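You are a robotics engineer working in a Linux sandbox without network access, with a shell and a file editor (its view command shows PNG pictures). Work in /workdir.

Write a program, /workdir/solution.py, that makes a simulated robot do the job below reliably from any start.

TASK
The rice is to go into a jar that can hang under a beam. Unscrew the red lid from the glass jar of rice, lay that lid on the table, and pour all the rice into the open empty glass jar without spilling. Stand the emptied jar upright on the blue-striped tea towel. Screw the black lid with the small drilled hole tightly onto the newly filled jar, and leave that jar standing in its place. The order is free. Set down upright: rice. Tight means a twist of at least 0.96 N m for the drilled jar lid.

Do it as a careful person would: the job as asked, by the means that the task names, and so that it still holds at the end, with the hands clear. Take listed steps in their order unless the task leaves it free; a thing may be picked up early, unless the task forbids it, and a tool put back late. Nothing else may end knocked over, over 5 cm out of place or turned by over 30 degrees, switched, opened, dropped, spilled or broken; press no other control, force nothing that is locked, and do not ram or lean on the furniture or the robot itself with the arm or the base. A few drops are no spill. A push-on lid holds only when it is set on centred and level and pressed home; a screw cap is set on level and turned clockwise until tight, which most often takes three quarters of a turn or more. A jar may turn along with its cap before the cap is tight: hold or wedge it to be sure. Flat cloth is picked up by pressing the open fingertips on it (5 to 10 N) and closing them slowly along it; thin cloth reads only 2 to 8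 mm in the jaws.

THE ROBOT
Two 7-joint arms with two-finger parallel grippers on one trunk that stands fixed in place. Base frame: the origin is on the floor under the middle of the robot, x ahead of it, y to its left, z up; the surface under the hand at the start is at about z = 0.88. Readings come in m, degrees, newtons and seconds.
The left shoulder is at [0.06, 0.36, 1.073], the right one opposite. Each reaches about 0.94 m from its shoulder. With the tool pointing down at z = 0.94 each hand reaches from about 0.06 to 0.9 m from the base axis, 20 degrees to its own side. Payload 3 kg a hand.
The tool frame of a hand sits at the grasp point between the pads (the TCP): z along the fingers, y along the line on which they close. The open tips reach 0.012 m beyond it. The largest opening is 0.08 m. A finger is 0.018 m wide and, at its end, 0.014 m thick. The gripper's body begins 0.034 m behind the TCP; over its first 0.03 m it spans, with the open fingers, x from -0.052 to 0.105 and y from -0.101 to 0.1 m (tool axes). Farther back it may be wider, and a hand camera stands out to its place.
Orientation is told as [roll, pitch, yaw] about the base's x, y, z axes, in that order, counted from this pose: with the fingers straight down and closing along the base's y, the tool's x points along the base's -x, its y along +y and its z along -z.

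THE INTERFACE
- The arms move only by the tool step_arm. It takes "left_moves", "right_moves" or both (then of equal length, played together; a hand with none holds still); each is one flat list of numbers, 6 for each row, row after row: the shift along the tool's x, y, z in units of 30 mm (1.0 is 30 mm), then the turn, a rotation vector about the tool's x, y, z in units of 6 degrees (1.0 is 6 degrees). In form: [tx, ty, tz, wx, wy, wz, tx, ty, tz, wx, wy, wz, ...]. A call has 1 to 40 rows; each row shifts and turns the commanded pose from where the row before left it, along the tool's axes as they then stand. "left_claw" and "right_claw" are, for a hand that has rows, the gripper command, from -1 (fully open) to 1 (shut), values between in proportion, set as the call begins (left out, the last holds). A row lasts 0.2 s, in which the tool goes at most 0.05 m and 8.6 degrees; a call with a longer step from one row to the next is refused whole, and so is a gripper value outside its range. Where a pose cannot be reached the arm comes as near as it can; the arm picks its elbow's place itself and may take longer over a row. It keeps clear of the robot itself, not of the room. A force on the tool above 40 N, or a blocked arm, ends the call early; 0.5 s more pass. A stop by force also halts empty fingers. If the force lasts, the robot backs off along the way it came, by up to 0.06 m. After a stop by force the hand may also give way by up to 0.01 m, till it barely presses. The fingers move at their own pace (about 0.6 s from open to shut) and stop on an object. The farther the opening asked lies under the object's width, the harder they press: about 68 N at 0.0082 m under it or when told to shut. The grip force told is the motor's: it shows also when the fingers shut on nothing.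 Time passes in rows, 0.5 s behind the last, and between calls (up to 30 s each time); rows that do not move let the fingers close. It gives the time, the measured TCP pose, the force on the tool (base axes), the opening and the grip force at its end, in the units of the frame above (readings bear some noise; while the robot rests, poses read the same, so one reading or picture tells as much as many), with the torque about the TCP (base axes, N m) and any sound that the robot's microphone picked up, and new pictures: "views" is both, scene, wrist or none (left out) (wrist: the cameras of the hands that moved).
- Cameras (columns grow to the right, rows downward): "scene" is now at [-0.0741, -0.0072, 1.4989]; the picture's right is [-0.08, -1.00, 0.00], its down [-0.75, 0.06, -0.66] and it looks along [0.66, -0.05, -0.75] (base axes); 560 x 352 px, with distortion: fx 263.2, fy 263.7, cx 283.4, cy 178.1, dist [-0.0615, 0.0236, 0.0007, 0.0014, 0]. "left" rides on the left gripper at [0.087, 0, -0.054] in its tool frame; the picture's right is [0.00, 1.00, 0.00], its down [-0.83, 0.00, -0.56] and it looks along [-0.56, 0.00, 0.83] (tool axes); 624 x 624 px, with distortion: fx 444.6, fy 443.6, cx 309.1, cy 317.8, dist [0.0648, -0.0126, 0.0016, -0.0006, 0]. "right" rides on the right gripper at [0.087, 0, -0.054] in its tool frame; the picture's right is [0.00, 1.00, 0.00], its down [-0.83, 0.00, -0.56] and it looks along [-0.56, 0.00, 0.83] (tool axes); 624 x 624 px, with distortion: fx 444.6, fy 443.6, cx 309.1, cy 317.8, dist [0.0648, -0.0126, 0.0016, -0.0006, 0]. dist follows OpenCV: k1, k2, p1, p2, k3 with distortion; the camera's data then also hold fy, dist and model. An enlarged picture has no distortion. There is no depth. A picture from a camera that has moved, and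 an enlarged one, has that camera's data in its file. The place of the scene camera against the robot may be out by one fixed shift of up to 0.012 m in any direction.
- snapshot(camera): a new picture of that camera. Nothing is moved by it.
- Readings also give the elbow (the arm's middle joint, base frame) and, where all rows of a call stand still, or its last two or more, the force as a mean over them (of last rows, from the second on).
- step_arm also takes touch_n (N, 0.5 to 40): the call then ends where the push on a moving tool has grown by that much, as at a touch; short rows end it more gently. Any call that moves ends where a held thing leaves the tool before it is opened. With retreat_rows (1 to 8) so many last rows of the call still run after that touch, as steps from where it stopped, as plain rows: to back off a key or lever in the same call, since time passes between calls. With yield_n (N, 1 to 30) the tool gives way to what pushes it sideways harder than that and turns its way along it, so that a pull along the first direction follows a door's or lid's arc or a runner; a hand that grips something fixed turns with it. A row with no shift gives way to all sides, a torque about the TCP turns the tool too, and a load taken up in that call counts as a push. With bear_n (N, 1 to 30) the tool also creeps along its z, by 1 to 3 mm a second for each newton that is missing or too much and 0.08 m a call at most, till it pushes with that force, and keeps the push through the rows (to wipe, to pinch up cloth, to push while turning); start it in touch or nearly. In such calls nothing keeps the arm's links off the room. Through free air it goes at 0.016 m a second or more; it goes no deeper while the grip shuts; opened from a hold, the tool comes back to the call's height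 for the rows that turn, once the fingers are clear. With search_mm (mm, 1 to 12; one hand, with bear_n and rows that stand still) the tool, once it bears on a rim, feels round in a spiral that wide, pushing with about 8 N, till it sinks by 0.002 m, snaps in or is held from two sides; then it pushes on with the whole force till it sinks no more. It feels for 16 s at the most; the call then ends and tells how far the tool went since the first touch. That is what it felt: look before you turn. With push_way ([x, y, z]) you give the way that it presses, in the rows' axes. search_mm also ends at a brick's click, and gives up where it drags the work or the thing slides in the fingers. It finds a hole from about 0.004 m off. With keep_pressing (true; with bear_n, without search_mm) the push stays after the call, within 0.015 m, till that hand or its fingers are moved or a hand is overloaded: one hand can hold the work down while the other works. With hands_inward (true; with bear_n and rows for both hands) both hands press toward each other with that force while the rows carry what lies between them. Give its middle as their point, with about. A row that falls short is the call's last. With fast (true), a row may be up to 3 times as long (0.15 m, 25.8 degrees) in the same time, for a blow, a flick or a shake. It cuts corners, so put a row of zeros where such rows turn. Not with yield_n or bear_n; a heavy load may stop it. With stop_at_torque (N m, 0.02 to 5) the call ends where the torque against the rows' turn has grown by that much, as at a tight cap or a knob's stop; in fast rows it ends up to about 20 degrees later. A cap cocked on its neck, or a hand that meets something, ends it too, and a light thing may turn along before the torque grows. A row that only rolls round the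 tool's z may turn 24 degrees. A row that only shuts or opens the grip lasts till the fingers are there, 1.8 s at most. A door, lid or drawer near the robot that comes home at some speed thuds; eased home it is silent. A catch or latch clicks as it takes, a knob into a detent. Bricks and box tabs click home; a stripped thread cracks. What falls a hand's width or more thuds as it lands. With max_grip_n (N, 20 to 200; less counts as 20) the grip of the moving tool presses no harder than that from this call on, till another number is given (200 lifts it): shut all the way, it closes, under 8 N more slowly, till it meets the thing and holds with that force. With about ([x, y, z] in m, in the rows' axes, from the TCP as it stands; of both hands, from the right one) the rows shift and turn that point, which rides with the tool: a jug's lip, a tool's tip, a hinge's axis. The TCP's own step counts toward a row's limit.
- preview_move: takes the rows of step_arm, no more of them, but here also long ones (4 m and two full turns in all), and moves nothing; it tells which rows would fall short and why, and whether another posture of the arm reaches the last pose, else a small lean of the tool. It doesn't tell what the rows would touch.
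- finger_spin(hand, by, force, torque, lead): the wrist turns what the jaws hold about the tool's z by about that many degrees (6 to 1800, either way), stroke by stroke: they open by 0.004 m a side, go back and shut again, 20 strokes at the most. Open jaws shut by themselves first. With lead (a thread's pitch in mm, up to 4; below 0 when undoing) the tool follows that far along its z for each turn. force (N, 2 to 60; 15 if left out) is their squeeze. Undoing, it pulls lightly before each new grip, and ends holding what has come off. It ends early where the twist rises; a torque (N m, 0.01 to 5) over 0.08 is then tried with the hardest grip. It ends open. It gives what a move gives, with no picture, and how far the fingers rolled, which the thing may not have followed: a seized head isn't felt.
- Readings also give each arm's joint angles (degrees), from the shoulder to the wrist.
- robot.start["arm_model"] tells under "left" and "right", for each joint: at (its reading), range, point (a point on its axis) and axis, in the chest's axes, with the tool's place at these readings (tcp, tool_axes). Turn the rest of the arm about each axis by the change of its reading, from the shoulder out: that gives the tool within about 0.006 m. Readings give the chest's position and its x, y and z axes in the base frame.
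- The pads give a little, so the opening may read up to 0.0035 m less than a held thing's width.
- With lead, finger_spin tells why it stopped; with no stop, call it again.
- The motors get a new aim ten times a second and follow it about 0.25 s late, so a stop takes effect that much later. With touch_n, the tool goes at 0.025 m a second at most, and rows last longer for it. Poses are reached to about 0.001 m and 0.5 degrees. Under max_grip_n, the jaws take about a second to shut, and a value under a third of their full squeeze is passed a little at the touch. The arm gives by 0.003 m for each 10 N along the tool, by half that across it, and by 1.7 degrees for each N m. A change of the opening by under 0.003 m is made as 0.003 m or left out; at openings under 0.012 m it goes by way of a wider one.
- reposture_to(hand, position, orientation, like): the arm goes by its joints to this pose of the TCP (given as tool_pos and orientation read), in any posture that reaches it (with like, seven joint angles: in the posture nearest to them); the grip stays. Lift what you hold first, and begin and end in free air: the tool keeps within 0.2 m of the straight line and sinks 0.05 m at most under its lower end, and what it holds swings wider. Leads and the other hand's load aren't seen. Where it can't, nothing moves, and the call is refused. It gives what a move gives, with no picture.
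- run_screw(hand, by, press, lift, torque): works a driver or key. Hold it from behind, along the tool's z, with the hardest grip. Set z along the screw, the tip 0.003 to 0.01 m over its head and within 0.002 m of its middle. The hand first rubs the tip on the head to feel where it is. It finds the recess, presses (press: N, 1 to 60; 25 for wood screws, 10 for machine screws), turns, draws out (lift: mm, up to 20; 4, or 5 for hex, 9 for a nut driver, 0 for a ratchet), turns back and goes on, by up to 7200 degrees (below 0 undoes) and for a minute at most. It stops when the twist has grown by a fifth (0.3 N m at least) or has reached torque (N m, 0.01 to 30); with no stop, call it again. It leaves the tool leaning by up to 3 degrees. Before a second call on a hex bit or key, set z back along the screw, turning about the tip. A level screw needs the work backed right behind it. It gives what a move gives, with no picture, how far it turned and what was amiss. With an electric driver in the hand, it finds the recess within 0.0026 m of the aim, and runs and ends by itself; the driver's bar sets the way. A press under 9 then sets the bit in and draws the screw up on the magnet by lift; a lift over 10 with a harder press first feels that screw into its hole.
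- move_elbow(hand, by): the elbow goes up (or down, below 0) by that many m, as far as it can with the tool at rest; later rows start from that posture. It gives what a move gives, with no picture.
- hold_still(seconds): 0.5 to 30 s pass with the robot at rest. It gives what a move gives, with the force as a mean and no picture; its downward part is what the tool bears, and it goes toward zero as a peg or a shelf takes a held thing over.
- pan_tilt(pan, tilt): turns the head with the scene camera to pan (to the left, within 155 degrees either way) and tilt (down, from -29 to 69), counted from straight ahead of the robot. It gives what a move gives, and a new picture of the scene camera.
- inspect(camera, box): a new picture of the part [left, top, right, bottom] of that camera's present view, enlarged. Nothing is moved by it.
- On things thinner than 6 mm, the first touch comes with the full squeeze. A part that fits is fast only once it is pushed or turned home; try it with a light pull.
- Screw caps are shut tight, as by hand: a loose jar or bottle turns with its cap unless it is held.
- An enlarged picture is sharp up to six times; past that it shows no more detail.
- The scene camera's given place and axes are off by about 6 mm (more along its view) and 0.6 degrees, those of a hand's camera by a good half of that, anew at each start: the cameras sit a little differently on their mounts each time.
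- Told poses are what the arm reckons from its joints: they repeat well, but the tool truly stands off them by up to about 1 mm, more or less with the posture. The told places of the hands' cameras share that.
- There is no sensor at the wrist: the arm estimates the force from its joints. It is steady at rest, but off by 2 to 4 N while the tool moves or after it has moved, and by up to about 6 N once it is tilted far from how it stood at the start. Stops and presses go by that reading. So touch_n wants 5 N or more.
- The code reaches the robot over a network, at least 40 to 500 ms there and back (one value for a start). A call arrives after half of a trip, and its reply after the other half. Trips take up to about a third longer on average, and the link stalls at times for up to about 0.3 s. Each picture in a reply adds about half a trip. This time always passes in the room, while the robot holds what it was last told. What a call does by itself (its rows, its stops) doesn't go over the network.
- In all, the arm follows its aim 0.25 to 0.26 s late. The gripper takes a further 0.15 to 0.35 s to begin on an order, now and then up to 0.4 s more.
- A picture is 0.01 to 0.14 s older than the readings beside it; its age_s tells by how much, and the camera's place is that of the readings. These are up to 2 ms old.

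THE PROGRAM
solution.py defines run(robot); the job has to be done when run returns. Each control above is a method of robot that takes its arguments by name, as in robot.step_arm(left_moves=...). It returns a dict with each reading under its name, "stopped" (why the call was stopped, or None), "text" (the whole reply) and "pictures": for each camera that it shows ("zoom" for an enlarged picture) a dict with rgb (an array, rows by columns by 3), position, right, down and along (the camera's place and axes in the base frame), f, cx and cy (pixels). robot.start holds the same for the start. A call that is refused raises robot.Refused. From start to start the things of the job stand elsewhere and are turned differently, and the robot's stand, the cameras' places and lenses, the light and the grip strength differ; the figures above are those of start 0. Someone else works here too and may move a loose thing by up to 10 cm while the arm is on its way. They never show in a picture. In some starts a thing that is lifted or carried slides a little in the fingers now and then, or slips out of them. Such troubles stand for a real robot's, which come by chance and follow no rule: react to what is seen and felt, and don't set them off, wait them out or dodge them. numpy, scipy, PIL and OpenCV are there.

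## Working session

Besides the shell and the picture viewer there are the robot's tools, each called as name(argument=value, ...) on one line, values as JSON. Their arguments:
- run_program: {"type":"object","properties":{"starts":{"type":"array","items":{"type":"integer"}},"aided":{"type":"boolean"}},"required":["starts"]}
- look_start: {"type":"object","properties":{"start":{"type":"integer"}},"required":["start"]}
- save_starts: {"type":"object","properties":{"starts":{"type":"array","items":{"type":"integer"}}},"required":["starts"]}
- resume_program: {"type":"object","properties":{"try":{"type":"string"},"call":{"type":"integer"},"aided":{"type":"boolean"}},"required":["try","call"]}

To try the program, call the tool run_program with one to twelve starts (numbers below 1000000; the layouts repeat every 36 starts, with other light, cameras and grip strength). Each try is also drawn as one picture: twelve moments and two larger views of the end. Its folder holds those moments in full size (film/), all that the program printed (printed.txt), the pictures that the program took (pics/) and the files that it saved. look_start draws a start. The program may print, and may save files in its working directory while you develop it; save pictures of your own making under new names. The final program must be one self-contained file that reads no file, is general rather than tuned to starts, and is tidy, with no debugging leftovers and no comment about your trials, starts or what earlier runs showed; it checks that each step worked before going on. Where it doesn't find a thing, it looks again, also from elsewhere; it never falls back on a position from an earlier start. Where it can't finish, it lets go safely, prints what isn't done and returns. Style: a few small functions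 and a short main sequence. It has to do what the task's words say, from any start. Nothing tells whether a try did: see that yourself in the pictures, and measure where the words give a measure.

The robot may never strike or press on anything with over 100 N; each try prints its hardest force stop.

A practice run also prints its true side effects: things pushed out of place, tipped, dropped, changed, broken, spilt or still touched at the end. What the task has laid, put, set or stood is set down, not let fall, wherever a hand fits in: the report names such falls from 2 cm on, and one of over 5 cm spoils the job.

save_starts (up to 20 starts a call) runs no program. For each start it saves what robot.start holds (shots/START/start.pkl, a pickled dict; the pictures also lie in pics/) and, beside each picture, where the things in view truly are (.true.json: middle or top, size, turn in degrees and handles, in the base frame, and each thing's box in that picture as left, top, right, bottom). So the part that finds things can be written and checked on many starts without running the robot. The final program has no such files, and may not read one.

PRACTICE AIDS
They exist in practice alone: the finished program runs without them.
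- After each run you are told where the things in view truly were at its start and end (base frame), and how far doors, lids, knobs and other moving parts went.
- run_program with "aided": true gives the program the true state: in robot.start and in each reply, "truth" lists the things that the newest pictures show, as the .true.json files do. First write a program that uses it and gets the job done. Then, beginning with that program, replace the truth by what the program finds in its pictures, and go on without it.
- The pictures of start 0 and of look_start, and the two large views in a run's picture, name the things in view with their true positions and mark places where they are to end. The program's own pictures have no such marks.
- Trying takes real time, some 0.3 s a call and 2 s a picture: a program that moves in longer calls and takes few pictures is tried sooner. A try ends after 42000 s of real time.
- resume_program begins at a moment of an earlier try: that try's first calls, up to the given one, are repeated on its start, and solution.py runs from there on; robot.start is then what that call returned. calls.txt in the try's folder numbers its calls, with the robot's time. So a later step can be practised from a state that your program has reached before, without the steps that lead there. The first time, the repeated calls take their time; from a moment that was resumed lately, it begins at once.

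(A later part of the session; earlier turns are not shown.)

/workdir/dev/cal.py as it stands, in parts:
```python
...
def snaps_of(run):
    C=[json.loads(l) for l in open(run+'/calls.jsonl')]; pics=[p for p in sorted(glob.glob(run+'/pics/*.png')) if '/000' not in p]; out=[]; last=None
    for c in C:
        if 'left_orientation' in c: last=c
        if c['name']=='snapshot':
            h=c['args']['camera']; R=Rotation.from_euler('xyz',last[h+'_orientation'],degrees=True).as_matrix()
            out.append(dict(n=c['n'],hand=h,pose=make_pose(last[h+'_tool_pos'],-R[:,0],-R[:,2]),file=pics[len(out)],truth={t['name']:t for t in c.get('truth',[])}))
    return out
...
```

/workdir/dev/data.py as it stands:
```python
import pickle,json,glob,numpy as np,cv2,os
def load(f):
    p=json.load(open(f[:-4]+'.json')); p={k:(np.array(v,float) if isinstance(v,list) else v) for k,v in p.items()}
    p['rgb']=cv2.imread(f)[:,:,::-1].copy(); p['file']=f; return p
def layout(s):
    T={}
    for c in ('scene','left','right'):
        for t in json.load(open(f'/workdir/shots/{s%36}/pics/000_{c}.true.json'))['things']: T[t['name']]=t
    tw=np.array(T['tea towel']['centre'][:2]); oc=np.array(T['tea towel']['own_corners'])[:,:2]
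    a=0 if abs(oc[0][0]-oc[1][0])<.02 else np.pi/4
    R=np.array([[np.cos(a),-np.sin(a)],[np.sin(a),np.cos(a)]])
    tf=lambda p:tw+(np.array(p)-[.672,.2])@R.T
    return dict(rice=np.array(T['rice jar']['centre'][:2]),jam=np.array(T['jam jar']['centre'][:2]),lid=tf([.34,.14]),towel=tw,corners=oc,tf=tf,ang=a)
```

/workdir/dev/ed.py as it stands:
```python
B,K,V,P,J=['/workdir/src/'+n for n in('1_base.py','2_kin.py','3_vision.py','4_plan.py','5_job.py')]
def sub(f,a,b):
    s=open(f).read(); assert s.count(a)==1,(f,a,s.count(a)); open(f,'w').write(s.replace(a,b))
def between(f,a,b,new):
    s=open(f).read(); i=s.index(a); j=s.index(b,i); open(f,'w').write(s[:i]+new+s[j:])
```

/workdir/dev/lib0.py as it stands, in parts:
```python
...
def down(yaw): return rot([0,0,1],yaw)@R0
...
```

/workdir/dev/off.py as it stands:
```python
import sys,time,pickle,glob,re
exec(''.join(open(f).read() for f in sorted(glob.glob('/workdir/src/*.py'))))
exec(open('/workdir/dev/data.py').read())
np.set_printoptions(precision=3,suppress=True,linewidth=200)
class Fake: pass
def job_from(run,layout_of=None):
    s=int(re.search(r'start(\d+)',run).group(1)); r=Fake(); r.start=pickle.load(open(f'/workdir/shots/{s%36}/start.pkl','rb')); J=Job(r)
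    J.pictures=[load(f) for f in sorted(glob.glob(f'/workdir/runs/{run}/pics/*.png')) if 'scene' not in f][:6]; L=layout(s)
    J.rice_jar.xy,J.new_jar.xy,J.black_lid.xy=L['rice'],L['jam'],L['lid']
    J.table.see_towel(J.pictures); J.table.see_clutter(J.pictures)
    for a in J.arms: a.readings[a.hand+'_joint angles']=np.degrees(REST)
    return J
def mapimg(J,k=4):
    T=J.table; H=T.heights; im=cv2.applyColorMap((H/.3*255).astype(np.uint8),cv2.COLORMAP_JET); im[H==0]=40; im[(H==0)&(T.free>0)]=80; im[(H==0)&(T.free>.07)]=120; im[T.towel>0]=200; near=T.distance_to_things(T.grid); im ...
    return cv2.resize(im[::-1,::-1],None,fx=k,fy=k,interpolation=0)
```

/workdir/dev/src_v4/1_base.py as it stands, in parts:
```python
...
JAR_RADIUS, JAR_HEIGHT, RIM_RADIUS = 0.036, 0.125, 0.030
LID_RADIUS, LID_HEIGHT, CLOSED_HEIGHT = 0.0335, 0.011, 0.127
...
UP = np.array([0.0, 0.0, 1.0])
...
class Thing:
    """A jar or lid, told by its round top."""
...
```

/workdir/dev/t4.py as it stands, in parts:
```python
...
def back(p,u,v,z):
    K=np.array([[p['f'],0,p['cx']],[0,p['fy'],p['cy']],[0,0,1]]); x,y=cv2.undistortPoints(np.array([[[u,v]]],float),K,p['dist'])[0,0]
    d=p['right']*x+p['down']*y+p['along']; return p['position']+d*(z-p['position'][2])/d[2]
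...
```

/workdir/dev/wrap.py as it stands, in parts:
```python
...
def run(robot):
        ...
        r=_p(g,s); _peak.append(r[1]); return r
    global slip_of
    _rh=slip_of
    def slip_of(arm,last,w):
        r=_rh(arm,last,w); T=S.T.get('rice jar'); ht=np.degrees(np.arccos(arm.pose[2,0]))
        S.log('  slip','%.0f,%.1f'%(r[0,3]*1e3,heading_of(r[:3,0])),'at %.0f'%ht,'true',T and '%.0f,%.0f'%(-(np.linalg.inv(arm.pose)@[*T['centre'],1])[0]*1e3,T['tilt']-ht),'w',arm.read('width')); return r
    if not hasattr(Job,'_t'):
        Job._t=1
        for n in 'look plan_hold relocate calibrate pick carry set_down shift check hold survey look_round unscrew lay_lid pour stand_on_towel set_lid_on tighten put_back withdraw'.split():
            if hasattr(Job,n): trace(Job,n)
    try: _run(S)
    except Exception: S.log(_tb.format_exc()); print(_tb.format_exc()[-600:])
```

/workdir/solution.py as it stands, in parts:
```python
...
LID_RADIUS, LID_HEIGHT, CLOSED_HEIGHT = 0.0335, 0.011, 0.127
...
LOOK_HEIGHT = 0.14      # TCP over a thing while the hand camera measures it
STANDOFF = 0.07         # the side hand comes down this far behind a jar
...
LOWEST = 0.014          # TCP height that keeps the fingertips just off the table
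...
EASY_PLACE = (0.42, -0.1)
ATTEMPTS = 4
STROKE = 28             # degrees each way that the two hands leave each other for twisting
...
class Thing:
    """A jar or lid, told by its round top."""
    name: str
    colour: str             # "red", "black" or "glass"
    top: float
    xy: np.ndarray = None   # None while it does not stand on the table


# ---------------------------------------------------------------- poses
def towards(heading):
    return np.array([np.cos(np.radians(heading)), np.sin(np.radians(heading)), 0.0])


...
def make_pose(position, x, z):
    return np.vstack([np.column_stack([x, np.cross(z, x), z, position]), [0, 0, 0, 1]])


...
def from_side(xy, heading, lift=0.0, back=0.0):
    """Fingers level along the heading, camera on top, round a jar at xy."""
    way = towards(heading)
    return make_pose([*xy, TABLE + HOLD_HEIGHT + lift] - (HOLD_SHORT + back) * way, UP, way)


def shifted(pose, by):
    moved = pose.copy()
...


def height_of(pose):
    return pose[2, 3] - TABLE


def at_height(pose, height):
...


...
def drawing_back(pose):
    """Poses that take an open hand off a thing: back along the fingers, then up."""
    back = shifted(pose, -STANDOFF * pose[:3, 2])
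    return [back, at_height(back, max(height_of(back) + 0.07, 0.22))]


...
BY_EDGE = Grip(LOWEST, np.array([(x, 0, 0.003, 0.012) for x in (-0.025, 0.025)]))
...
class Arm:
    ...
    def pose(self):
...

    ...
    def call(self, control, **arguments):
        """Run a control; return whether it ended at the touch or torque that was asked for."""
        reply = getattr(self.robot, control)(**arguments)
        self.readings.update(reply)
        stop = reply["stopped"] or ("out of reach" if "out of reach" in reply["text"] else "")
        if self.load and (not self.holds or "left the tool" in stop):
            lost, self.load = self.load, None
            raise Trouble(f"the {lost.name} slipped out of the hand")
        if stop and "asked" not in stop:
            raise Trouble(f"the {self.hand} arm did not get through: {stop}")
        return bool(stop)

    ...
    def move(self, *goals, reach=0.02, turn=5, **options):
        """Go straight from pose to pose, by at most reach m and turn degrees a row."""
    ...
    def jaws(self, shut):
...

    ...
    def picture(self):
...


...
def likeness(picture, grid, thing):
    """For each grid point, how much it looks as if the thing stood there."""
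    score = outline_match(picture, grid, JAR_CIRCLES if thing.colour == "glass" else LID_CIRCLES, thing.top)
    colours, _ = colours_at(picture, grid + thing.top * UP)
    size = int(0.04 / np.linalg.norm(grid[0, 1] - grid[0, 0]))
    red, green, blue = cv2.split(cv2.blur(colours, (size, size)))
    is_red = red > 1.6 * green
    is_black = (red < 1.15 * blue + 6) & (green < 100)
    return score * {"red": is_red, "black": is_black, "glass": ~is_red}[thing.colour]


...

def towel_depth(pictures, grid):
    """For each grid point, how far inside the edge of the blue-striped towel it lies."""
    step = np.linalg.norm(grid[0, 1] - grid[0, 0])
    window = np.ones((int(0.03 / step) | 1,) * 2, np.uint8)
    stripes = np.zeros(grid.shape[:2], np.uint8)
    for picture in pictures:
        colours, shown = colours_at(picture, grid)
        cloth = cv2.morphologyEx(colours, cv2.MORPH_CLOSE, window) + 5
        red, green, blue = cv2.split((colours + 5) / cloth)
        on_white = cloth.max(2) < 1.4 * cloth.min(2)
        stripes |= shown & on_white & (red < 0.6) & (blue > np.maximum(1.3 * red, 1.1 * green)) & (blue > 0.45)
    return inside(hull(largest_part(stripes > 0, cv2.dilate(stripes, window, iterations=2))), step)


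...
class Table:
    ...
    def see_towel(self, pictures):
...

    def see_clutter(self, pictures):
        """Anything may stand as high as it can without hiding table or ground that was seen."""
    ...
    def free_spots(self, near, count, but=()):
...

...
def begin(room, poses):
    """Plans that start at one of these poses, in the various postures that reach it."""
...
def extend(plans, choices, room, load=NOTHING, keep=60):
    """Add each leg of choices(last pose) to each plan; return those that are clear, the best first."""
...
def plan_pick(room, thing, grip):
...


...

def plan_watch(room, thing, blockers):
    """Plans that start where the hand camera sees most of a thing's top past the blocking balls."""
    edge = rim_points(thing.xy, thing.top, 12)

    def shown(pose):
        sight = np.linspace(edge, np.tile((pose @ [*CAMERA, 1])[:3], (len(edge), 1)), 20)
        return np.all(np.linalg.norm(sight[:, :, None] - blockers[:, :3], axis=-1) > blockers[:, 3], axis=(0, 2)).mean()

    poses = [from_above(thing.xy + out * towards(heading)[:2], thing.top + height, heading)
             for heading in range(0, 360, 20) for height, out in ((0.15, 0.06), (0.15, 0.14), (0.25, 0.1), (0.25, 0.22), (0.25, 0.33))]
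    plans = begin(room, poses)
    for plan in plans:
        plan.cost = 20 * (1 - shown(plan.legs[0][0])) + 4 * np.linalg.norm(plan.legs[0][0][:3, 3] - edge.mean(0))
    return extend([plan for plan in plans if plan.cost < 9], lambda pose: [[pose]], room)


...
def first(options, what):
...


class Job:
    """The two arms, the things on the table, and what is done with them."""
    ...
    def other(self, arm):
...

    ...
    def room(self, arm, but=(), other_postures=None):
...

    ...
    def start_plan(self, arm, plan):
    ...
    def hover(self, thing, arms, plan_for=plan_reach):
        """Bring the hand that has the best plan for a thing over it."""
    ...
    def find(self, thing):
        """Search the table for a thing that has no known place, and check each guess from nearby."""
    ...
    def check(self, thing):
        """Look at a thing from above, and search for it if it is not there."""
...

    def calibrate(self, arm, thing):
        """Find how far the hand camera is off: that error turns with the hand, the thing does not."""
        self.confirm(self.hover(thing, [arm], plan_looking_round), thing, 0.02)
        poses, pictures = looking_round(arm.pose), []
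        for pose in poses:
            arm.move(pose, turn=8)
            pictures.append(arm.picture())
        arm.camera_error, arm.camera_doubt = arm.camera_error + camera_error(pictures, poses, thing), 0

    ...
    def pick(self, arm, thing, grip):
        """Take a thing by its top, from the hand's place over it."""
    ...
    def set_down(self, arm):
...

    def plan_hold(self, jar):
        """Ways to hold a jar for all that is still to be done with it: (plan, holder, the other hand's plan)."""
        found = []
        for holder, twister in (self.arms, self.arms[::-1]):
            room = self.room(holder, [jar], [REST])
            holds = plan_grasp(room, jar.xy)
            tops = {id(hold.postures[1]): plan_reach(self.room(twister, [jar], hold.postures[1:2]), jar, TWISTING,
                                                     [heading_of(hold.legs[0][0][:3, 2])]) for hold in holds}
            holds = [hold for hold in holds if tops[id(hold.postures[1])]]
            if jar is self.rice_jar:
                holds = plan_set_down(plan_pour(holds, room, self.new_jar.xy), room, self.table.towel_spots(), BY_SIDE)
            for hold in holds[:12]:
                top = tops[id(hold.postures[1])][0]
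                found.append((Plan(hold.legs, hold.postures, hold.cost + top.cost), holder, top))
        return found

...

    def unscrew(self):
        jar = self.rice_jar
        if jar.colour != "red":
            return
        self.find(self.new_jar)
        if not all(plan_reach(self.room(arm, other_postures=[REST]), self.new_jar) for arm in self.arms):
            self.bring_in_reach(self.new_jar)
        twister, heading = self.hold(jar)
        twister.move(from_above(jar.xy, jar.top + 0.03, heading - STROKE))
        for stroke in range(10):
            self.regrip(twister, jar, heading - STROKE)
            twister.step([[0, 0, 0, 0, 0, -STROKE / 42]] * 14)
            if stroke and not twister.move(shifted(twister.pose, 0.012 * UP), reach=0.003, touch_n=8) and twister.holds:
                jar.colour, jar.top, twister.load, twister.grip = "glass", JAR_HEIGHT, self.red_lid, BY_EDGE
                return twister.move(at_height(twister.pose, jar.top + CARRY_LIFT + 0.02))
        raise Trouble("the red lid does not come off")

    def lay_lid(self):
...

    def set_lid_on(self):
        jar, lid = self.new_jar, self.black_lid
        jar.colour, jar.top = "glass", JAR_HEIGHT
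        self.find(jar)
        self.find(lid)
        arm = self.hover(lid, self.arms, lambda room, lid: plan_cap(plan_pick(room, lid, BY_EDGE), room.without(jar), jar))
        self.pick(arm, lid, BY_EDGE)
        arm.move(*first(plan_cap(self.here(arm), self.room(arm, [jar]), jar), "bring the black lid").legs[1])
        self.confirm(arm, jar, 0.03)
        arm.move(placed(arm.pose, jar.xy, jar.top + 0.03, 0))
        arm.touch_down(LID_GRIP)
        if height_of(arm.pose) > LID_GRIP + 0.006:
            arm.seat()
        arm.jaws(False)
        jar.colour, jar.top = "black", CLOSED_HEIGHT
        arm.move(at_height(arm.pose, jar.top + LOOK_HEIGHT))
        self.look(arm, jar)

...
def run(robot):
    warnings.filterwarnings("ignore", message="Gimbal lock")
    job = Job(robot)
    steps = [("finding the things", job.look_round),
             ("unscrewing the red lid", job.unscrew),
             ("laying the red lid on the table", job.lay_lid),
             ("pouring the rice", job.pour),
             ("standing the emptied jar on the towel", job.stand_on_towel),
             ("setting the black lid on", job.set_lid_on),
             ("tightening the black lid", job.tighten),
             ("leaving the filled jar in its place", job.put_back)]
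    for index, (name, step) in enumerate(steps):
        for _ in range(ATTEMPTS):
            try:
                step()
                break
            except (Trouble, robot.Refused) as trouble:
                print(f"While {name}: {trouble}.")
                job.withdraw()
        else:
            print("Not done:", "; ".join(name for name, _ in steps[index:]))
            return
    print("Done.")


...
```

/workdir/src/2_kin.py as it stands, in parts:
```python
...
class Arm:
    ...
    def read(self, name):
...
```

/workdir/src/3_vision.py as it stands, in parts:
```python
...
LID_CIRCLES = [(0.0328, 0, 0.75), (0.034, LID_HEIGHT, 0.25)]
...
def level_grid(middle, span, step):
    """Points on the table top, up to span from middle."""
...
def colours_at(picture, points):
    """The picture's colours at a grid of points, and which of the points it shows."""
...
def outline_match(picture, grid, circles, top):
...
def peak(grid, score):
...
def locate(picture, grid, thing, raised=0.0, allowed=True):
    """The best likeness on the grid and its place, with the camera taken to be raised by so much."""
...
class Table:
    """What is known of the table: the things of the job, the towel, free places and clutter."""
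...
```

View /workdir/runs/035_start100/film.png

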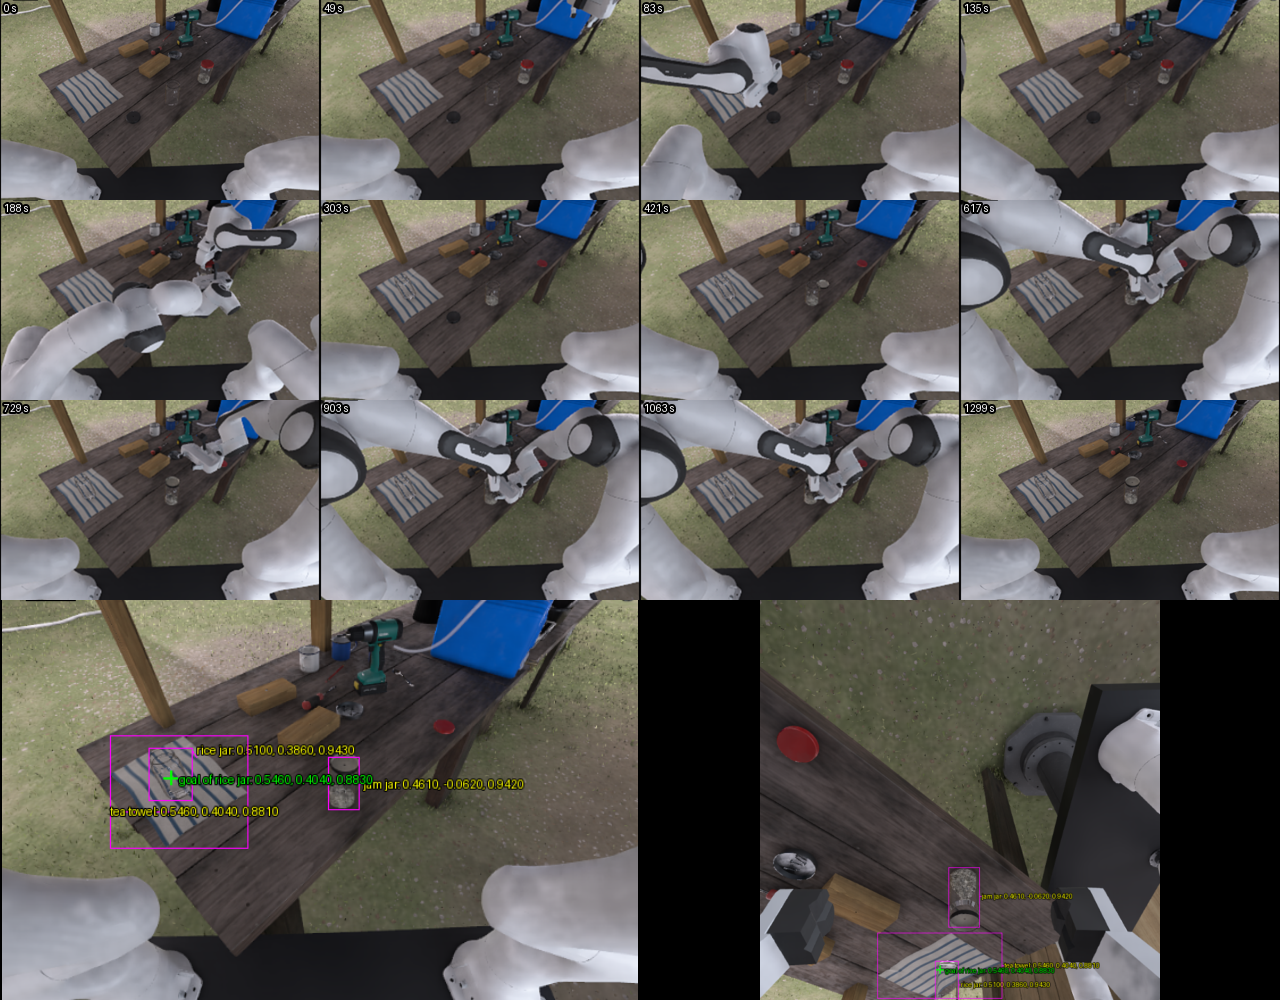

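```bash
cd /workdir; cat dev/tile.py | head -20; python3 - <<'E'
exec(open('/workdir/dev/cal.py').read().rsplit("if __name__",1)[0])
S=snaps_of('runs/035_start100')
print([(x['n'],x['file'][-13:]) for x in S if 170<x['n']<326])
fs=[x['file'] for x in S if x['n'] in (174,251,263,296,310,323)]
from PIL import Image
o=Image.new('RGB',(624*3,624*2))
for i,f in enumerate(fs): o.paste(Image.open(f),(i%3*624,i//3*624))
o.save('dev/v.png')
E
```

```text
import sys,cv2,numpy as np
# usage: tile.py out cols size files...
out,cols,sz=sys.argv[1],int(sys.argv[2]),int(sys.argv[3]); ims=[]
for f in sys.argv[4:]:
    im=cv2.imread(f); k=sz/im.shape[1]; im=cv2.resize(im,None,fx=k,fy=k,interpolation=cv2.INTER_AREA if k<1 else cv2.INTER_CUBIC)
    cv2.putText(im,f.split('/')[-1][:-4],(4,14),0,.5,(0,255,255),1); ims.append(im)
rows=[]
for i in range(0,len(ims),cols):
    g=ims[i:i+cols]; H=max(a.shape[0] for a in g); r=np.zeros((H,sz*cols,3),np.uint8)
    for j,a in enumerate(g): r[:a.shape[0],j*sz:j*sz+a.shape[1]]=a[:,:sz]
    rows.append(r)
cv2.imwrite(out,np.vstack(rows))
[(174, '210_right.png'), (188, '/225_left.png'), (193, '/231_left.png'), (198, '236_right.png'), (203, '241_right.png'), (207, '246_right.png'), (217, '/256_left.png'), (228, '/268_left.png'), (234, '/275_left.png'), (240, '281_right.png'), (245, '286_right.png'), (251, '/293_left.png'), (263, '306_right.png'), (275, '/318_left.png'), (280, '/324_left.png'), (285, '329_right.png'), (290, '334_right.png'), (296, '/340_left.png'), (310, '355_right.png'), (315, '361_right.png'), (323, '370_right.png')]
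```

View /workdir/dev/v.png

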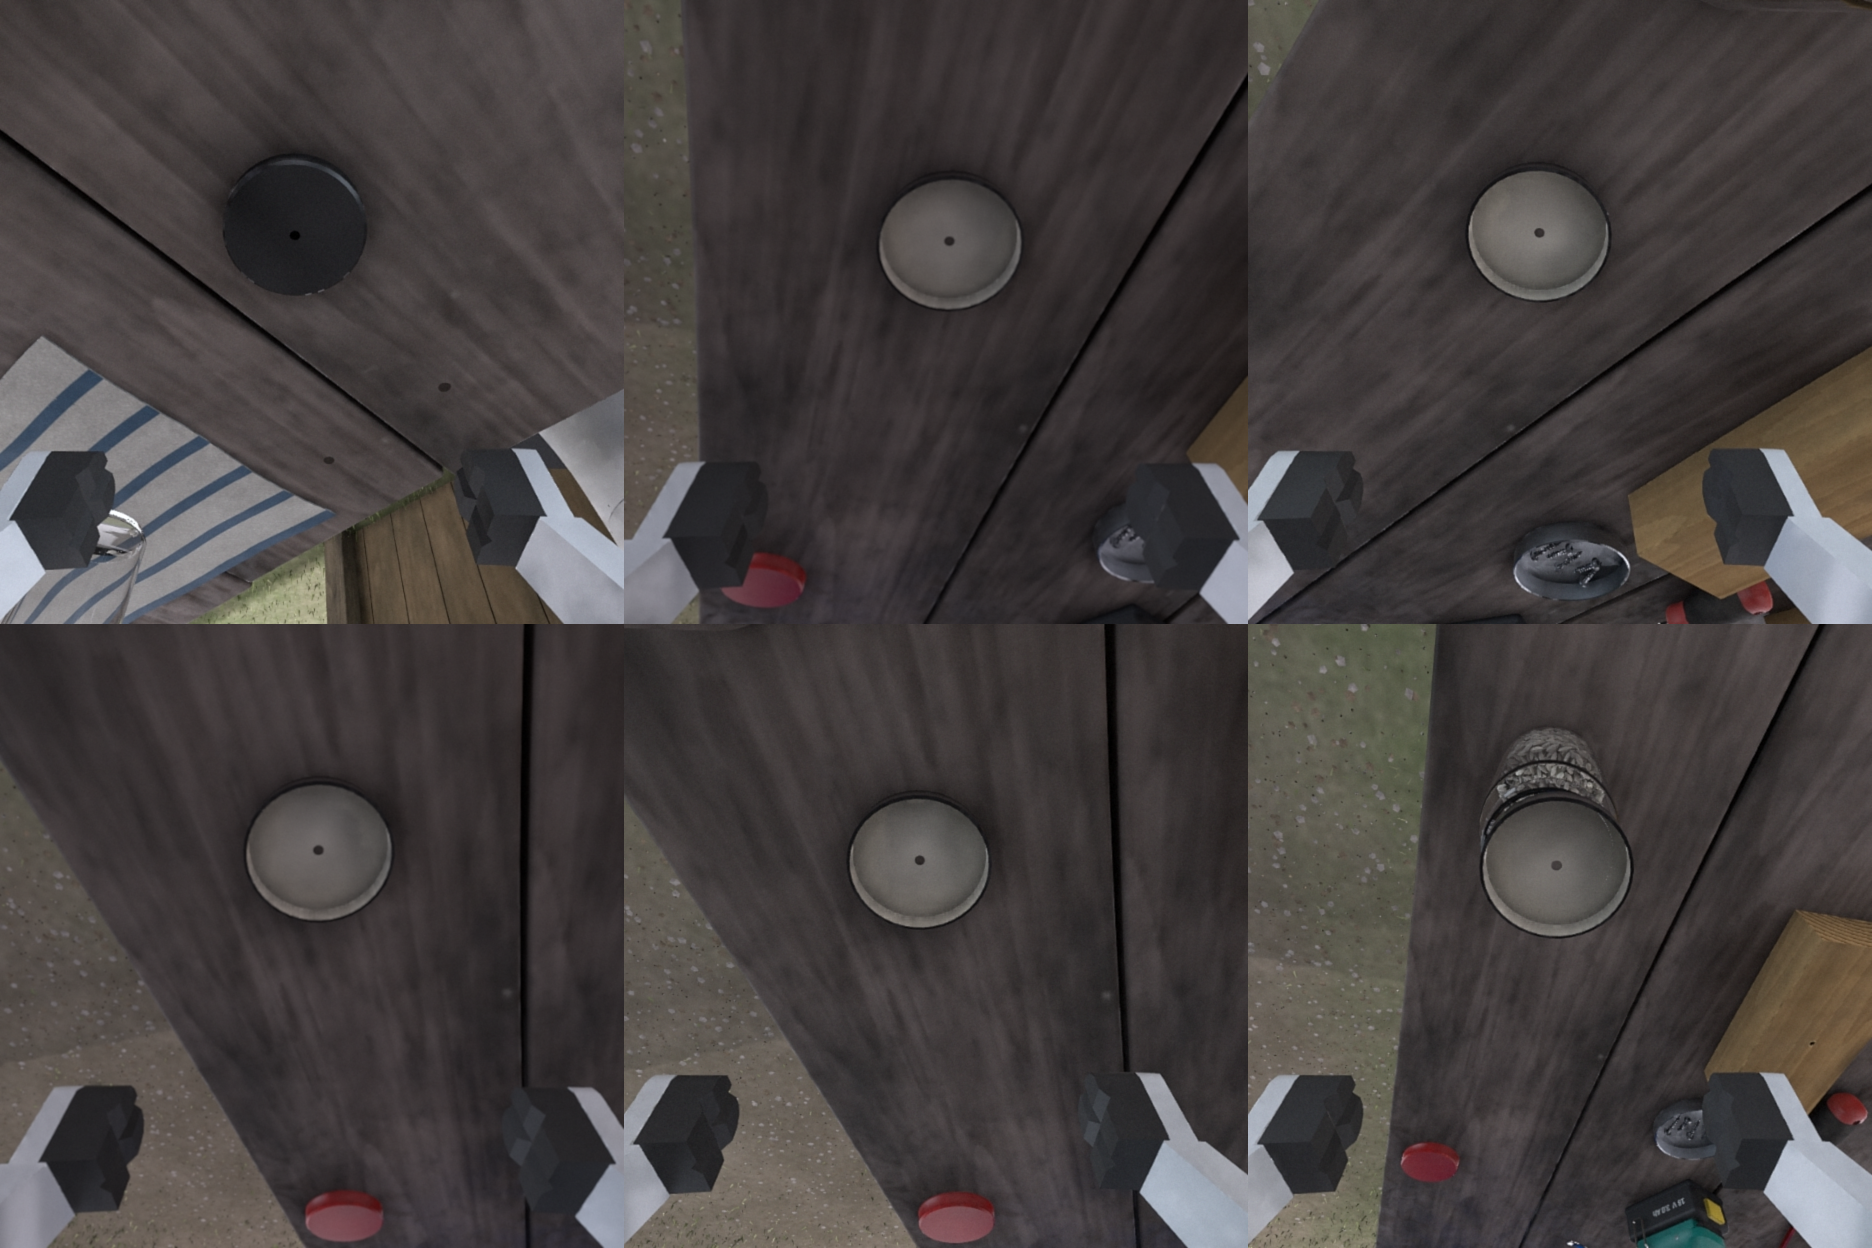

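```bash
cd /workdir; cat dev/off.py | head -20; cat > dev/t_pale.py <<'E'
exec(open('/workdir/dev/cal.py').read().rsplit("if __name__",1)[0])
def ratio(p,xy,top):
    g=level_grid(xy,.06,.001)+top*UP; c=colours_at(p,g)[0][...,1]; r=np.linalg.norm(g[...,:2]-xy,axis=-1)
    return np.median(c[r<.025]),np.median(c[(r>.042)&(r<.06)])
R=[];O=[];Cl=[]
for run in sorted(glob.glob('/workdir/runs/03[1-5]*')):
    log=open(run+'/log.txt').read(); S={x['n']:x for x in snaps_of(run)}
    for m in re.finditer(r'^(\d+) t=\d+ +look (\w+) (.*?) \[ *(\S+) +([^\s\]]+)',log,re.M):
        x=S[int(m[1])]; xy=np.array([float(m[4]),float(m[5])])
        if m[3]=='black lid':
            a,b=ratio(load(x['file']),xy,LID_HEIGHT); R.append((round(a/b,2),int(a),int(b),x['file'][14:]))
        if m[3]=='second jar' and 'set_lid_on' in log[:m.start()]:
            p=load(x['file']); g=level_grid(xy,.03,.0005)
            s=locate(p,g,Thing('',"black",CLOSED_HEIGHT))[0]; t=locate(p,g,Thing('',"glass",JAR_HEIGHT))[0]
            L=x['truth'].get('drilled jar lid'); on=L and np.linalg.norm(np.array(L['centre'])-[*xy,1.003])<.02
            (Cl if on else O).append((round(float(s),2),round(float(t),2),x['file'][14:]))
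R.sort(); print(len(R),R[:2],R[len(R)//2],*R[-9:],sep='\n')
O.sort(); Cl.sort(); print('open',len(O),*O[-6:],sep='\n'); print('closed',len(Cl),*Cl[:4],sep='\n'); print('diff',max(a-b for a,b,_ in O),sorted((round(a-b,2),f) for a,b,f in Cl)[:5])
E
python3 dev/t_pale.py
```

```text
import sys,time,pickle,glob,re
exec(''.join(open(f).read() for f in sorted(glob.glob('/workdir/src/*.py'))))
exec(open('/workdir/dev/data.py').read())
np.set_printoptions(precision=3,suppress=True,linewidth=200)
class Fake: pass
def job_from(run,layout_of=None):
    s=int(re.search(r'start(\d+)',run).group(1)); r=Fake(); r.start=pickle.load(open(f'/workdir/shots/{s%36}/start.pkl','rb')); J=Job(r)
    J.pictures=[load(f) for f in sorted(glob.glob(f'/workdir/runs/{run}/pics/*.png')) if 'scene' not in f][:6]; L=layout(s)
    J.rice_jar.xy,J.new_jar.xy,J.black_lid.xy=L['rice'],L['jam'],L['lid']
    J.table.see_towel(J.pictures); J.table.see_clutter(J.pictures)
    for a in J.arms: a.readings[a.hand+'_joint angles']=np.degrees(REST)
    return J
def mapimg(J,k=4):
    T=J.table; H=T.heights; im=cv2.applyColorMap((H/.3*255).astype(np.uint8),cv2.COLORMAP_JET); im[H==0]=40; im[(H==0)&(T.free>0)]=80; im[(H==0)&(T.free>.07)]=120; im[T.towel>0]=200; near=T.distance_to_things(T.grid); im[(near>.03)&(near<.04)]=(255,0,255)
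    return cv2.resize(im[::-1,::-1],None,fx=k,fy=k,interpolation=0)
133
[(np.float32(0.38), 18, 47, '033_start82/pics/062_left.png'), (np.float32(0.38), 19, 50, '033_start79/pics/065_left.png')]
(np.float32(0.48), 30, 64, '033_start79/pics/051_right.png')
(np.float32(0.58), 33, 57, '033_start83/pics/047_right.png')
(np.float32(0.58), 39, 68, '034_start95/pics/054_right.png')
(np.float32(0.58), 43, 74, '034_start92/pics/292_right.png')
(np.float32(0.59), 38, 64, '035_start104/pics/215_right.png')
(np.float32(0.61), 37, 61, '032_start74/pics/257_right.png')
(np.float32(0.62), 42, 67, '033_start74/pics/235_right.png')
(np.float32(1.79), 90, 50, '035_start100/pics/340_left.png')
(np.float32(1.8), 97, 53, '035_start100/pics/355_right.png')
(np.float32(1.87), 86, 46, '035_start100/pics/293_left.png')
open
36
(0.48, 0.53, '035_start105/pics/216_right.png')
(0.49, 0.51, '033_start83/pics/230_left.png')
(0.49, 0.53, '034_start88/pics/226_right.png')
(0.5, 0.42, '034_start96/pics/225_right.png')
(0.5, 0.48, '034_start89/pics/211_right.png')
(0.54, 0.49, '032_start76/pics/210_right.png')
closed
190
(0.18, 0.14, '034_start96/pics/252_right.png')
(0.19, 0.12, '035_start104/pics/241_left.png')
(0.19, 0.14, '031_start54/pics/369_right.png')
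(0.2, 0.14, '031_start71/pics/229_left.png')
diff 0.08000000000000002 [(0.04, '034_start96/pics/252_right.png'), (0.05, '031_start54/pics/369_right.png'), (0.05, '034_start93/pics/260_right.png'), (0.05, '034_start93/pics/263_right.png'), (0.06, '031_start71/pics/229_left.png')]
```

```bash
cd /workdir; cat > dev/t_pale2.py <<'E'
exec(open('/workdir/dev/cal.py').read().rsplit("if __name__",1)[0])
def ratio(p,xy,top):
    g=level_grid(xy,.036,.0005)+top*UP; c=colours_at(p,g)[0][...,1]+12; c=c[np.linalg.norm(g[...,:2]-xy,axis=-1)<.036]
    return np.median(c)/np.percentile(c,5)
def grain(picture,xy,h):
    light = np.log(colours_at(picture, level_grid(xy, 0.02, 0.0005) + h * UP)[0][..., 1] + 12)
    return np.median(np.abs(cv2.GaussianBlur(light, (0, 0), 1) - cv2.GaussianBlur(light, (0, 0), 5)))
R=[];O=[];Cl=[];D=[]
for run in sorted(glob.glob('/workdir/runs/03[1-5]*')):
    log=open(run+'/log.txt').read(); S={x['n']:x for x in snaps_of(run)}; k=0
    for m in re.finditer(r'^(\d+) t=\d+ +look (\w+) (.*?) \[ *(\S+) +([^\s\]]+)',log,re.M):
        x=S[int(m[1])]; xy=np.array([float(m[4]),float(m[5])])
        if m[3]=='black lid':
            R.append((round(float(ratio(load(x['file']),xy,LID_HEIGHT)),2),x['file'][14:]))
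        if m[3]=='second jar' and 'set_lid_on' in log[:m.start()] and 'tighten' not in log[:m.start()]:
            p=load(x['file']); k+=1
            (Cl if k>1 else O).append((round(float(grain(p,xy,.127)),3),x['file'][14:]))
R.sort(); print(len(R),R[0],R[len(R)//2],*R[-7:],sep='\n')
O.sort(); Cl.sort(); print('open',len(O),*O[:6],O[-1],sep='\n'); print('closed',len(Cl),*Cl[-4:],sep='\n')
E
python3 dev/t_pale2.py; cat > dev/t_nogate.py <<'E'
exec(open('/workdir/dev/off.py').read())
for run in sorted(glob.glob('/workdir/runs/035*')):
    s=int(re.search(r'start(\d+)',run).group(1)); L=layout(s)
    P=[load(f) for f in sorted(glob.glob(run+'/pics/*.png')) if 'scene' not in f and '/000' not in f][:4]
    grid=level_grid(Table.MIDDLE,.5,.00125)
    sc=np.sort([ndimage.maximum_filter(outline_match(p,grid,LID_CIRCLES,LID_HEIGHT),9) for p in P],0); sc=cv2.blur(sc[-2:].mean(0),(7,7))
    for k in('rice','jam'): sc*=np.linalg.norm(grid[...,:2]-L[k],axis=-1)>.06
    out=[]
    for _ in range(4):
        xy,m=peak(grid,sc); out.append('%s%.2f@%s'%('*' if np.linalg.norm(xy-L['lid'])<.02 else '',m,np.round(xy,2))); sc*=np.linalg.norm(grid[...,:2]-xy,axis=-1)>.06
    print(s,*out)
E
python3 dev/t_nogate.py
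```

```text
133
(1.05, '033_start65/pics/217_right.png')
(1.14, '032_start72/pics/252_left.png')
(1.24, '032_start74/pics/048_right.png')
(1.24, '033_start74/pics/048_right.png')
(1.24, '033_start82/pics/255_right.png')
(1.25, '035_start99/pics/288_right.png')
(2.14, '035_start100/pics/340_left.png')
(2.23, '035_start100/pics/293_left.png')
(2.3, '035_start100/pics/355_right.png')
open
36
(0.024, '032_start42/pics/210_right.png')
(0.026, '032_start65/pics/302_right.png')
(0.027, '034_start95/pics/219_right.png')
(0.028, '031_start49/pics/280_right.png')
(0.03, '035_start100/pics/361_right.png')
(0.035, '034_start92/pics/297_right.png')
(0.072, '035_start91/pics/216_right.png')
closed
36
(0.021, '032_start73/pics/245_right.png')
(0.021, '035_start91/pics/223_right.png')
(0.022, '034_start93/pics/242_right.png')
(0.024, '034_start91/pics/231_right.png')
100 *0.66@[0.35 0.13] 0.35@[ 0.86 -0.13] 0.30@[ 0.52 -0.12] 0.30@[ 0.53 -0.05]
102 *0.70@[0.34 0.09] 0.40@[ 0.51 -0.46] 0.32@[ 0.53 -0.01] 0.29@[ 0.54 -0.1 ]
103 *0.65@[0.39 0.09] 0.38@[ 0.57 -0.46] 0.31@[ 0.55 -0.22] 0.29@[ 0.59 -0.54]
104 *0.63@[0.34 0.14] 0.38@[ 0.52 -0.42] 0.34@[ 0.28 -0.13] 0.28@[ 0.65 -0.34]
105 *0.70@[0.34 0.14] 0.37@[ 0.54 -0.41] 0.32@[ 0.46 -0.1 ] 0.28@[0.58 0.35]
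106 *0.65@[0.34 0.09] 0.40@[ 0.52 -0.46] 0.35@[0.26 0.1 ] 0.26@[0.59 0.3 ]
91 *0.62@[0.39 0.14] 0.37@[ 0.58 -0.42] 0.34@[ 0.56 -0.15] 0.32@[ 0.55 -0.06]
97 *0.71@[0.34 0.24] 0.34@[ 0.52 -0.31] 0.30@[0.64 0.16] 0.30@[ 0.6  -0.46]
99 *0.73@[0.34 0.24] 0.34@[ 0.52 -0.32] 0.32@[ 0.43 -0.17] 0.32@[ 0.43 -0.08]
```

```bash
cd /workdir; sed -i 's/round(float(grain(p,xy,.127)),3)/round(float(ratio(p,xy,.127)),2)/' dev/t_pale2.py; python3 dev/t_pale2.py | tail -15; sed -i 's/return np.median(c)\/np.percentile(c,5)/return np.percentile(c,70)\/np.percentile(c,4)/; s/<.036\]/<.034]/' dev/t_pale2.py;  python3 dev/t_pale2.py
```

```text
open
36
(1.53, '034_start94/pics/266_right.png')
(1.6, '035_start106/pics/222_right.png')
(1.62, '032_start65/pics/302_right.png')
(1.63, '031_start49/pics/280_right.png')
(1.65, '033_start79/pics/215_right.png')
(1.69, '035_start99/pics/294_right.png')
(2.58, '035_start97/pics/215_right.png')
closed
36
(1.28, '034_start93/pics/242_right.png')
(1.36, '033_start74/pics/247_right.png')
(1.39, '032_start74/pics/270_right.png')
(1.79, '035_start100/pics/370_right.png')
133
(1.08, '033_start65/pics/217_right.png')
(1.18, '035_start105/pics/051_right.png')
(1.33, '034_start93/pics/230_right.png')
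(1.34, '035_start103/pics/209_right.png')
(1.39, '032_start74/pics/048_right.png')
(1.39, '033_start74/pics/048_right.png')
(2.24, '035_start100/pics/340_left.png')
(2.33, '035_start100/pics/293_left.png')
(2.6, '035_start100/pics/355_right.png')
open
36
(1.85, '034_start94/pics/266_right.png')
(1.95, '033_start79/pics/215_right.png')
(1.96, '031_start49/pics/280_right.png')
(2.03, '035_start105/pics/216_right.png')
(2.04, '035_start100/pics/361_right.png')
(2.05, '031_start51/pics/229_right.png')
(3.28, '035_start97/pics/215_right.png')
closed
36
(1.39, '032_start76/pics/217_right.png')
(1.49, '033_start74/pics/247_right.png')
(1.52, '032_start74/pics/270_right.png')
(2.1, '035_start100/pics/370_right.png')
```

```bash
cd /workdir; cat dev/exp_seat.py; cat dev/build.sh; sed -n 176,186p runs/035_start100/calls.txt | cut -c1-150; grep -n "look \|camera_error" runs/035_start100/log.txt | head -16 | cut -c1-120
```

```text
def run(robot):
    import pickle
    warnings.filterwarnings("ignore"); np.set_printoptions(precision=4,suppress=True,linewidth=200)
    class R: pass
    robot.start.setdefault('arm_model', pickle.load(open('/workdir/shots/9/start.pkl','rb'))['arm_model'])
    J=Job(robot); J.table.set_clutter(np.zeros(J.table.grid.shape[:2])); L=J.arms[0]
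    L.camera_error=np.array([4.11,1.15])*1e-3
    J.black_lid.xy=np.array([.44,.14]); J.new_jar.xy=np.array([.505,.024]); jar=J.new_jar
    J.hover(J.black_lid,[L]); J.pick(L,J.black_lid,BY_EDGE)
    h=heading_of(L.pose[:3,0]); L.move(from_above(jar.xy,jar.top+LOOK_HEIGHT,h)); J.look(L,jar); print('seen',jar.xy)
    def st(tag):
        o=robot.snapshot(camera='left'); T={t['name']:t for t in o['truth']}
        print(tag,L.read('tool_pos'),'F',L.read('contact_force'),'w',L.read('width'),[(n,T[n]['centre'],T[n].get('tilt'),T[n].get('yaw')) for n in('jam jar','drilled jar lid') if n in T])
    for off in OFFS:
        xy=jar.xy+np.array(off)*1e-3
        L.move(from_above(xy,.15,h)); L.touch_down(LID_GRIP); st(f'touch {off}')
        if SEARCH:
            o=robot.step_arm(left_moves=[0]*30,bear_n=10,search_mm=5); L.readings.update(o); print(o['stopped'],[x for x in o['text'].split('\n') if 'first touch' in x],o['t']); st('search')
        L.move(at_height(L.pose,.15),reach=.004,touch_n=6); st('  lifted')
#!/bin/sh
cd /workdir; cat src/*.py > solution.py; [ "$1" = dev ] && cat dev/wrap.py >> solution.py; python3 -m py_compile solution.py && wc -l solution.py
176 313.5 s step_arm
177 315.4 s step_arm
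178 321.2 s step_arm
179 323.8 s step_arm
180 325.3 s reposture_to
181 326.9 s reposture_to
182 329.2 s reposture_to
183 330.7 s reposture_to
184 332.4 s reposture_to
185 334.1 s reposture_to
186 335.8 s reposture_to
5:33 t=51   look right rice jar [ 0.6142 -0.262 ] shift 8.5 match 0.69 err [6.2 4. ] tool [-0.3 -7.4]
7:37 t=58   look right black lid [0.357  0.1338] shift 7.4 match 0.63 err [3.  6.8] tool [-0.8 -7.3]
9:48 t=74   look left black lid [0.354  0.1278] shift 6.7 match 0.65 err [0.  0.8] tool [ 0.6 -0.4]
10:56 t=85   camera_error [ 0.7171  2.4912 -0.    ]
12:68 t=104   look right rice jar [ 0.6147 -0.2655] shift 3.5 match 0.72 err [6.7 0.5] tool [-0.5 -6.7]
13:76 t=116   camera_error [-0.2591 -6.6906  2.    ]
15:85 t=131   look left second jar [ 0.4482 -0.0645] shift 5.9 match 0.63 err [-1.8  2.5] tool [ 3.  -0.2]
19:90 t=139   look left rice jar [ 0.6057 -0.2645] shift 9.1 match 0.72 err [-2.3  1.5] tool [ 0. -2.]
20:97 t=150   look right rice jar [ 0.6082 -0.2655] shift 2.7 match 0.74 err [0.2 0.5] tool [ 0.4 -0.4]
21:100 t=155   look right rice jar [ 0.6082 -0.266 ] shift 0.5 match 0.78 err [0.2 0. ] tool [0.2 0.1]
31:125 t=206   look right red lid [ 0.7711 -0.4292] shift 1.1 match 0.70 err [-0.9  0.8] tool [-1.1 -0.5]
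34:137 t=232   look right second jar [ 0.4502 -0.0665] shift 2.8 match 0.59 err [0.2 0.5] tool [ 0.4 -0.4]
49:164 t=297   look left rice jar [0.507  0.3875] shift 4.2 match 0.67 err [-3.   1.5] tool [ 3.4 -0.2]
52:174 t=309   look right black lid [0.3535 0.1283] shift 0.7 match 0.54 err [-0.5  1.3] tool [-1.3  0.5]
61:207 t=361   !! look the black lid is not where it was 0.19
62:217 t=376   !! look the black lid is not where it was 0.29
```

```bash
cd /workdir; python3 - <<'E'
exec(open('/workdir/dev/ed.py').read())
sub(B,'''    xy: np.ndarray = None   # None while it does not stand on the table
''','''    xy: np.ndarray = None   # None while it does not stand on the table
    fell: bool = False      # a lid that fell may lie either way up
''')
sub(B,"ATTEMPTS = 4","ATTEMPTS = 5")
sub(K,'''            lost, self.load = self.load, None
''','''            lost, self.load = self.load, None
            lost.fell = True
''')
sub(V,'''    colours, _ = colours_at(picture, grid + thing.top * UP)
    size =''','''    if thing.fell:
        return score
    colours, _ = colours_at(picture, grid + thing.top * UP)
    size =''')
sub(V,'''def towel_depth(pictures, grid):''','''def is_plain(picture, thing):
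    """Whether a thing's top shows in one shade, as a lid's outside does but not its inside or an open jar."""
    grid = level_grid(thing.xy, LID_RADIUS, 0.0005) + thing.top * UP
    on_top = np.linalg.norm(grid[..., :2] - thing.xy, axis=-1) < LID_RADIUS
    dark, light = np.percentile(colours_at(picture, grid)[0][on_top, 1] + 12, (4, 70))
    return light < 1.7 * dark


def towel_depth(pictures, grid):''')
sub(P,'''def plan_watch(room, thing, blockers):''','''def plan_offer(room, spots):
    """Plans that start with the hand level over one of the spots, and draw it back."""
    poses = [from_side(spot, heading, 0.12) @ make_pose([0, 0, 0], towards(roll), UP)
             for spot in spots for heading in range(0, 360, 45) for roll in (-45, 45)]
    return extend(begin(room, poses), lambda pose: [[advanced(pose, -STANDOFF)]], room)


def plan_take(room, offer):
    """Plans for taking a lid by its far face from a hand at the offer pose."""
    poses = [offer @ make_pose([0, 0, 2 * LOWEST - LID_HEIGHT + STANDOFF], towards(turn), -UP) for turn in (-90, 90)]
    return extend(begin(room, poses), lambda pose: [[advanced(pose, STANDOFF)]], room)


def plan_watch(room, thing, blockers):''')
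sub(B,'''def height_of(pose):''','''def advanced(pose, by):
    return shifted(pose, by * pose[:3, 2])


def height_of(pose):''')
sub(B,"back = shifted(pose, -STANDOFF * pose[:3, 2])","back = advanced(pose, -STANDOFF)")
sub(J,'''    def calibrate(self, arm, thing):''','''    def looks_plain(self, thing):
        return is_plain(self.hover(thing, self.arms).picture(), thing)

    def is_capped(self, jar, lid):
        """Whether the lid is on the jar; one that slipped from the hand may have come to lie there."""
        self.find(jar)
        if lid.fell and lid.xy is None and self.looks_plain(jar):
            jar.colour, jar.top = lid.colour, CLOSED_HEIGHT
        return jar.colour == lid.colour

    def calibrate(self, arm, thing):''')
sub(J,'''    def plan_hold(self, jar):''','''    def turn_over(self, lid):
        """Pass a lid to the other hand, which takes it by its far face and lays it down."""
        giver = self.hover(lid, self.arms, lambda room, lid: plan_pick(room, lid, BY_EDGE))
        taker, spots = self.other(giver), self.table.free_spots(EASY_PLACE, 6, [lid])
        offer, take = first(((offer, take) for offer in plan_offer(self.room(giver, [lid]), spots)
                             for take in plan_take(self.room(taker, [lid], offer.postures), offer.legs[0][0])),
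                            f"turn the {lid.name} over")
        self.pick(giver, lid, BY_EDGE)
        giver.move(at_height(giver.pose, LOOK_HEIGHT))
        self.start_plan(giver, offer)
        self.start_plan(taker, take)
        taker.move(*take.legs[1], reach=0.005)
        taker.jaws(True)
        giver.jaws(False)
        taker.load, taker.grip, lid.xy = lid, BY_EDGE, taker.pose[:2, 3]
        self.set_down(self.hover(lid, [taker], lambda room, lid: plan_pick(room, lid, BY_EDGE)))
        self.check(lid)

    def plan_hold(self, jar):''')
between(J,"    def unscrew(self):","        self.find(self.new_jar)\n        if not all",'''    def open_jar(self):
        if self.is_capped(self.rice_jar, self.red_lid):
            self.unscrew()
        self.lay_lid()

    def unscrew(self):
        jar = self.rice_jar
''')
between(J,"    def set_lid_on(self):","        arm = self.hover(lid, self.arms, lambda room, lid: plan_cap",'''    def set_lid_on(self):
        jar, lid = self.new_jar, self.black_lid
        if self.is_capped(jar, lid):
            return
        self.find(lid)
        if lid.fell and not self.looks_plain(lid):
            self.turn_over(lid)
''')
sub(J,'''             ("unscrewing the red lid", job.unscrew),
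             ("laying the red lid on the table", job.lay_lid),
''','''             ("unscrewing the red lid and laying it down", job.open_jar),
''')
E
sed -i 's/look_round unscrew/look_round turn_over is_capped unscrew/' dev/wrap.py
cat > dev/exp_flip.py <<'E'

_run2=run
def run(robot):
    import pickle,glob,json
    robot.start.setdefault('arm_model', pickle.load(open('/workdir/shots/28/start.pkl','rb'))['arm_model'])
    ns={}; exec(open('/workdir/dev/data.py').read(),globals())
    def setup(J):
        P=[load(f) for f in sorted(glob.glob('/workdir/runs/035_start100/pics/*.png')) if 'scene' not in f and '/000' not in f][:4]
        J.rice_jar.xy,J.new_jar.xy,J.black_lid.xy=np.array([.608,-.266]),np.array([.4502,-.0665]),np.array([.3535,.1283])
        J.table.see_towel(P); J.table.see_clutter(P)
        J.rice_jar.xy=np.array([.507,.3875]); J.rice_jar.colour='glass'; J.rice_jar.top=JAR_HEIGHT; J.red_lid.xy=np.array([.7711,-.4292]); J.black_lid.xy=None; J.black_lid.fell=True
        for a,e in zip(J.arms,([.7171,2.4912,0],[-.2591,-6.69,2])): a.camera_error=np.array(e)/1e3; a.camera_doubt=0
    Job.look_round=setup
    for n in('open_jar','pour','stand_on_towel'): setattr(Job,n,lambda J:None)
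    _run2(robot)
E
dev/build.sh dev; cat dev/exp_flip.py >> solution.py; cat dev/data.py | head -20
```

```text
1247 solution.py
import pickle,json,glob,numpy as np,cv2,os
def load(f):
    p=json.load(open(f[:-4]+'.json')); p={k:(np.array(v,float) if isinstance(v,list) else v) for k,v in p.items()}
    p['rgb']=cv2.imread(f)[:,:,::-1].copy(); p['file']=f; return p
def layout(s):
    T={}
    for c in ('scene','left','right'):
        for t in json.load(open(f'/workdir/shots/{s%36}/pics/000_{c}.true.json'))['things']: T[t['name']]=t
    tw=np.array(T['tea towel']['centre'][:2]); oc=np.array(T['tea towel']['own_corners'])[:,:2]
    a=0 if abs(oc[0][0]-oc[1][0])<.02 else np.pi/4
    R=np.array([[np.cos(a),-np.sin(a)],[np.sin(a),np.cos(a)]])
    tf=lambda p:tw+(np.array(p)-[.672,.2])@R.T
    return dict(rice=np.array(T['rice jar']['centre'][:2]),jam=np.array(T['jam jar']['centre'][:2]),lid=tf([.34,.14]),towel=tw,corners=oc,tf=tf,ang=a)
```

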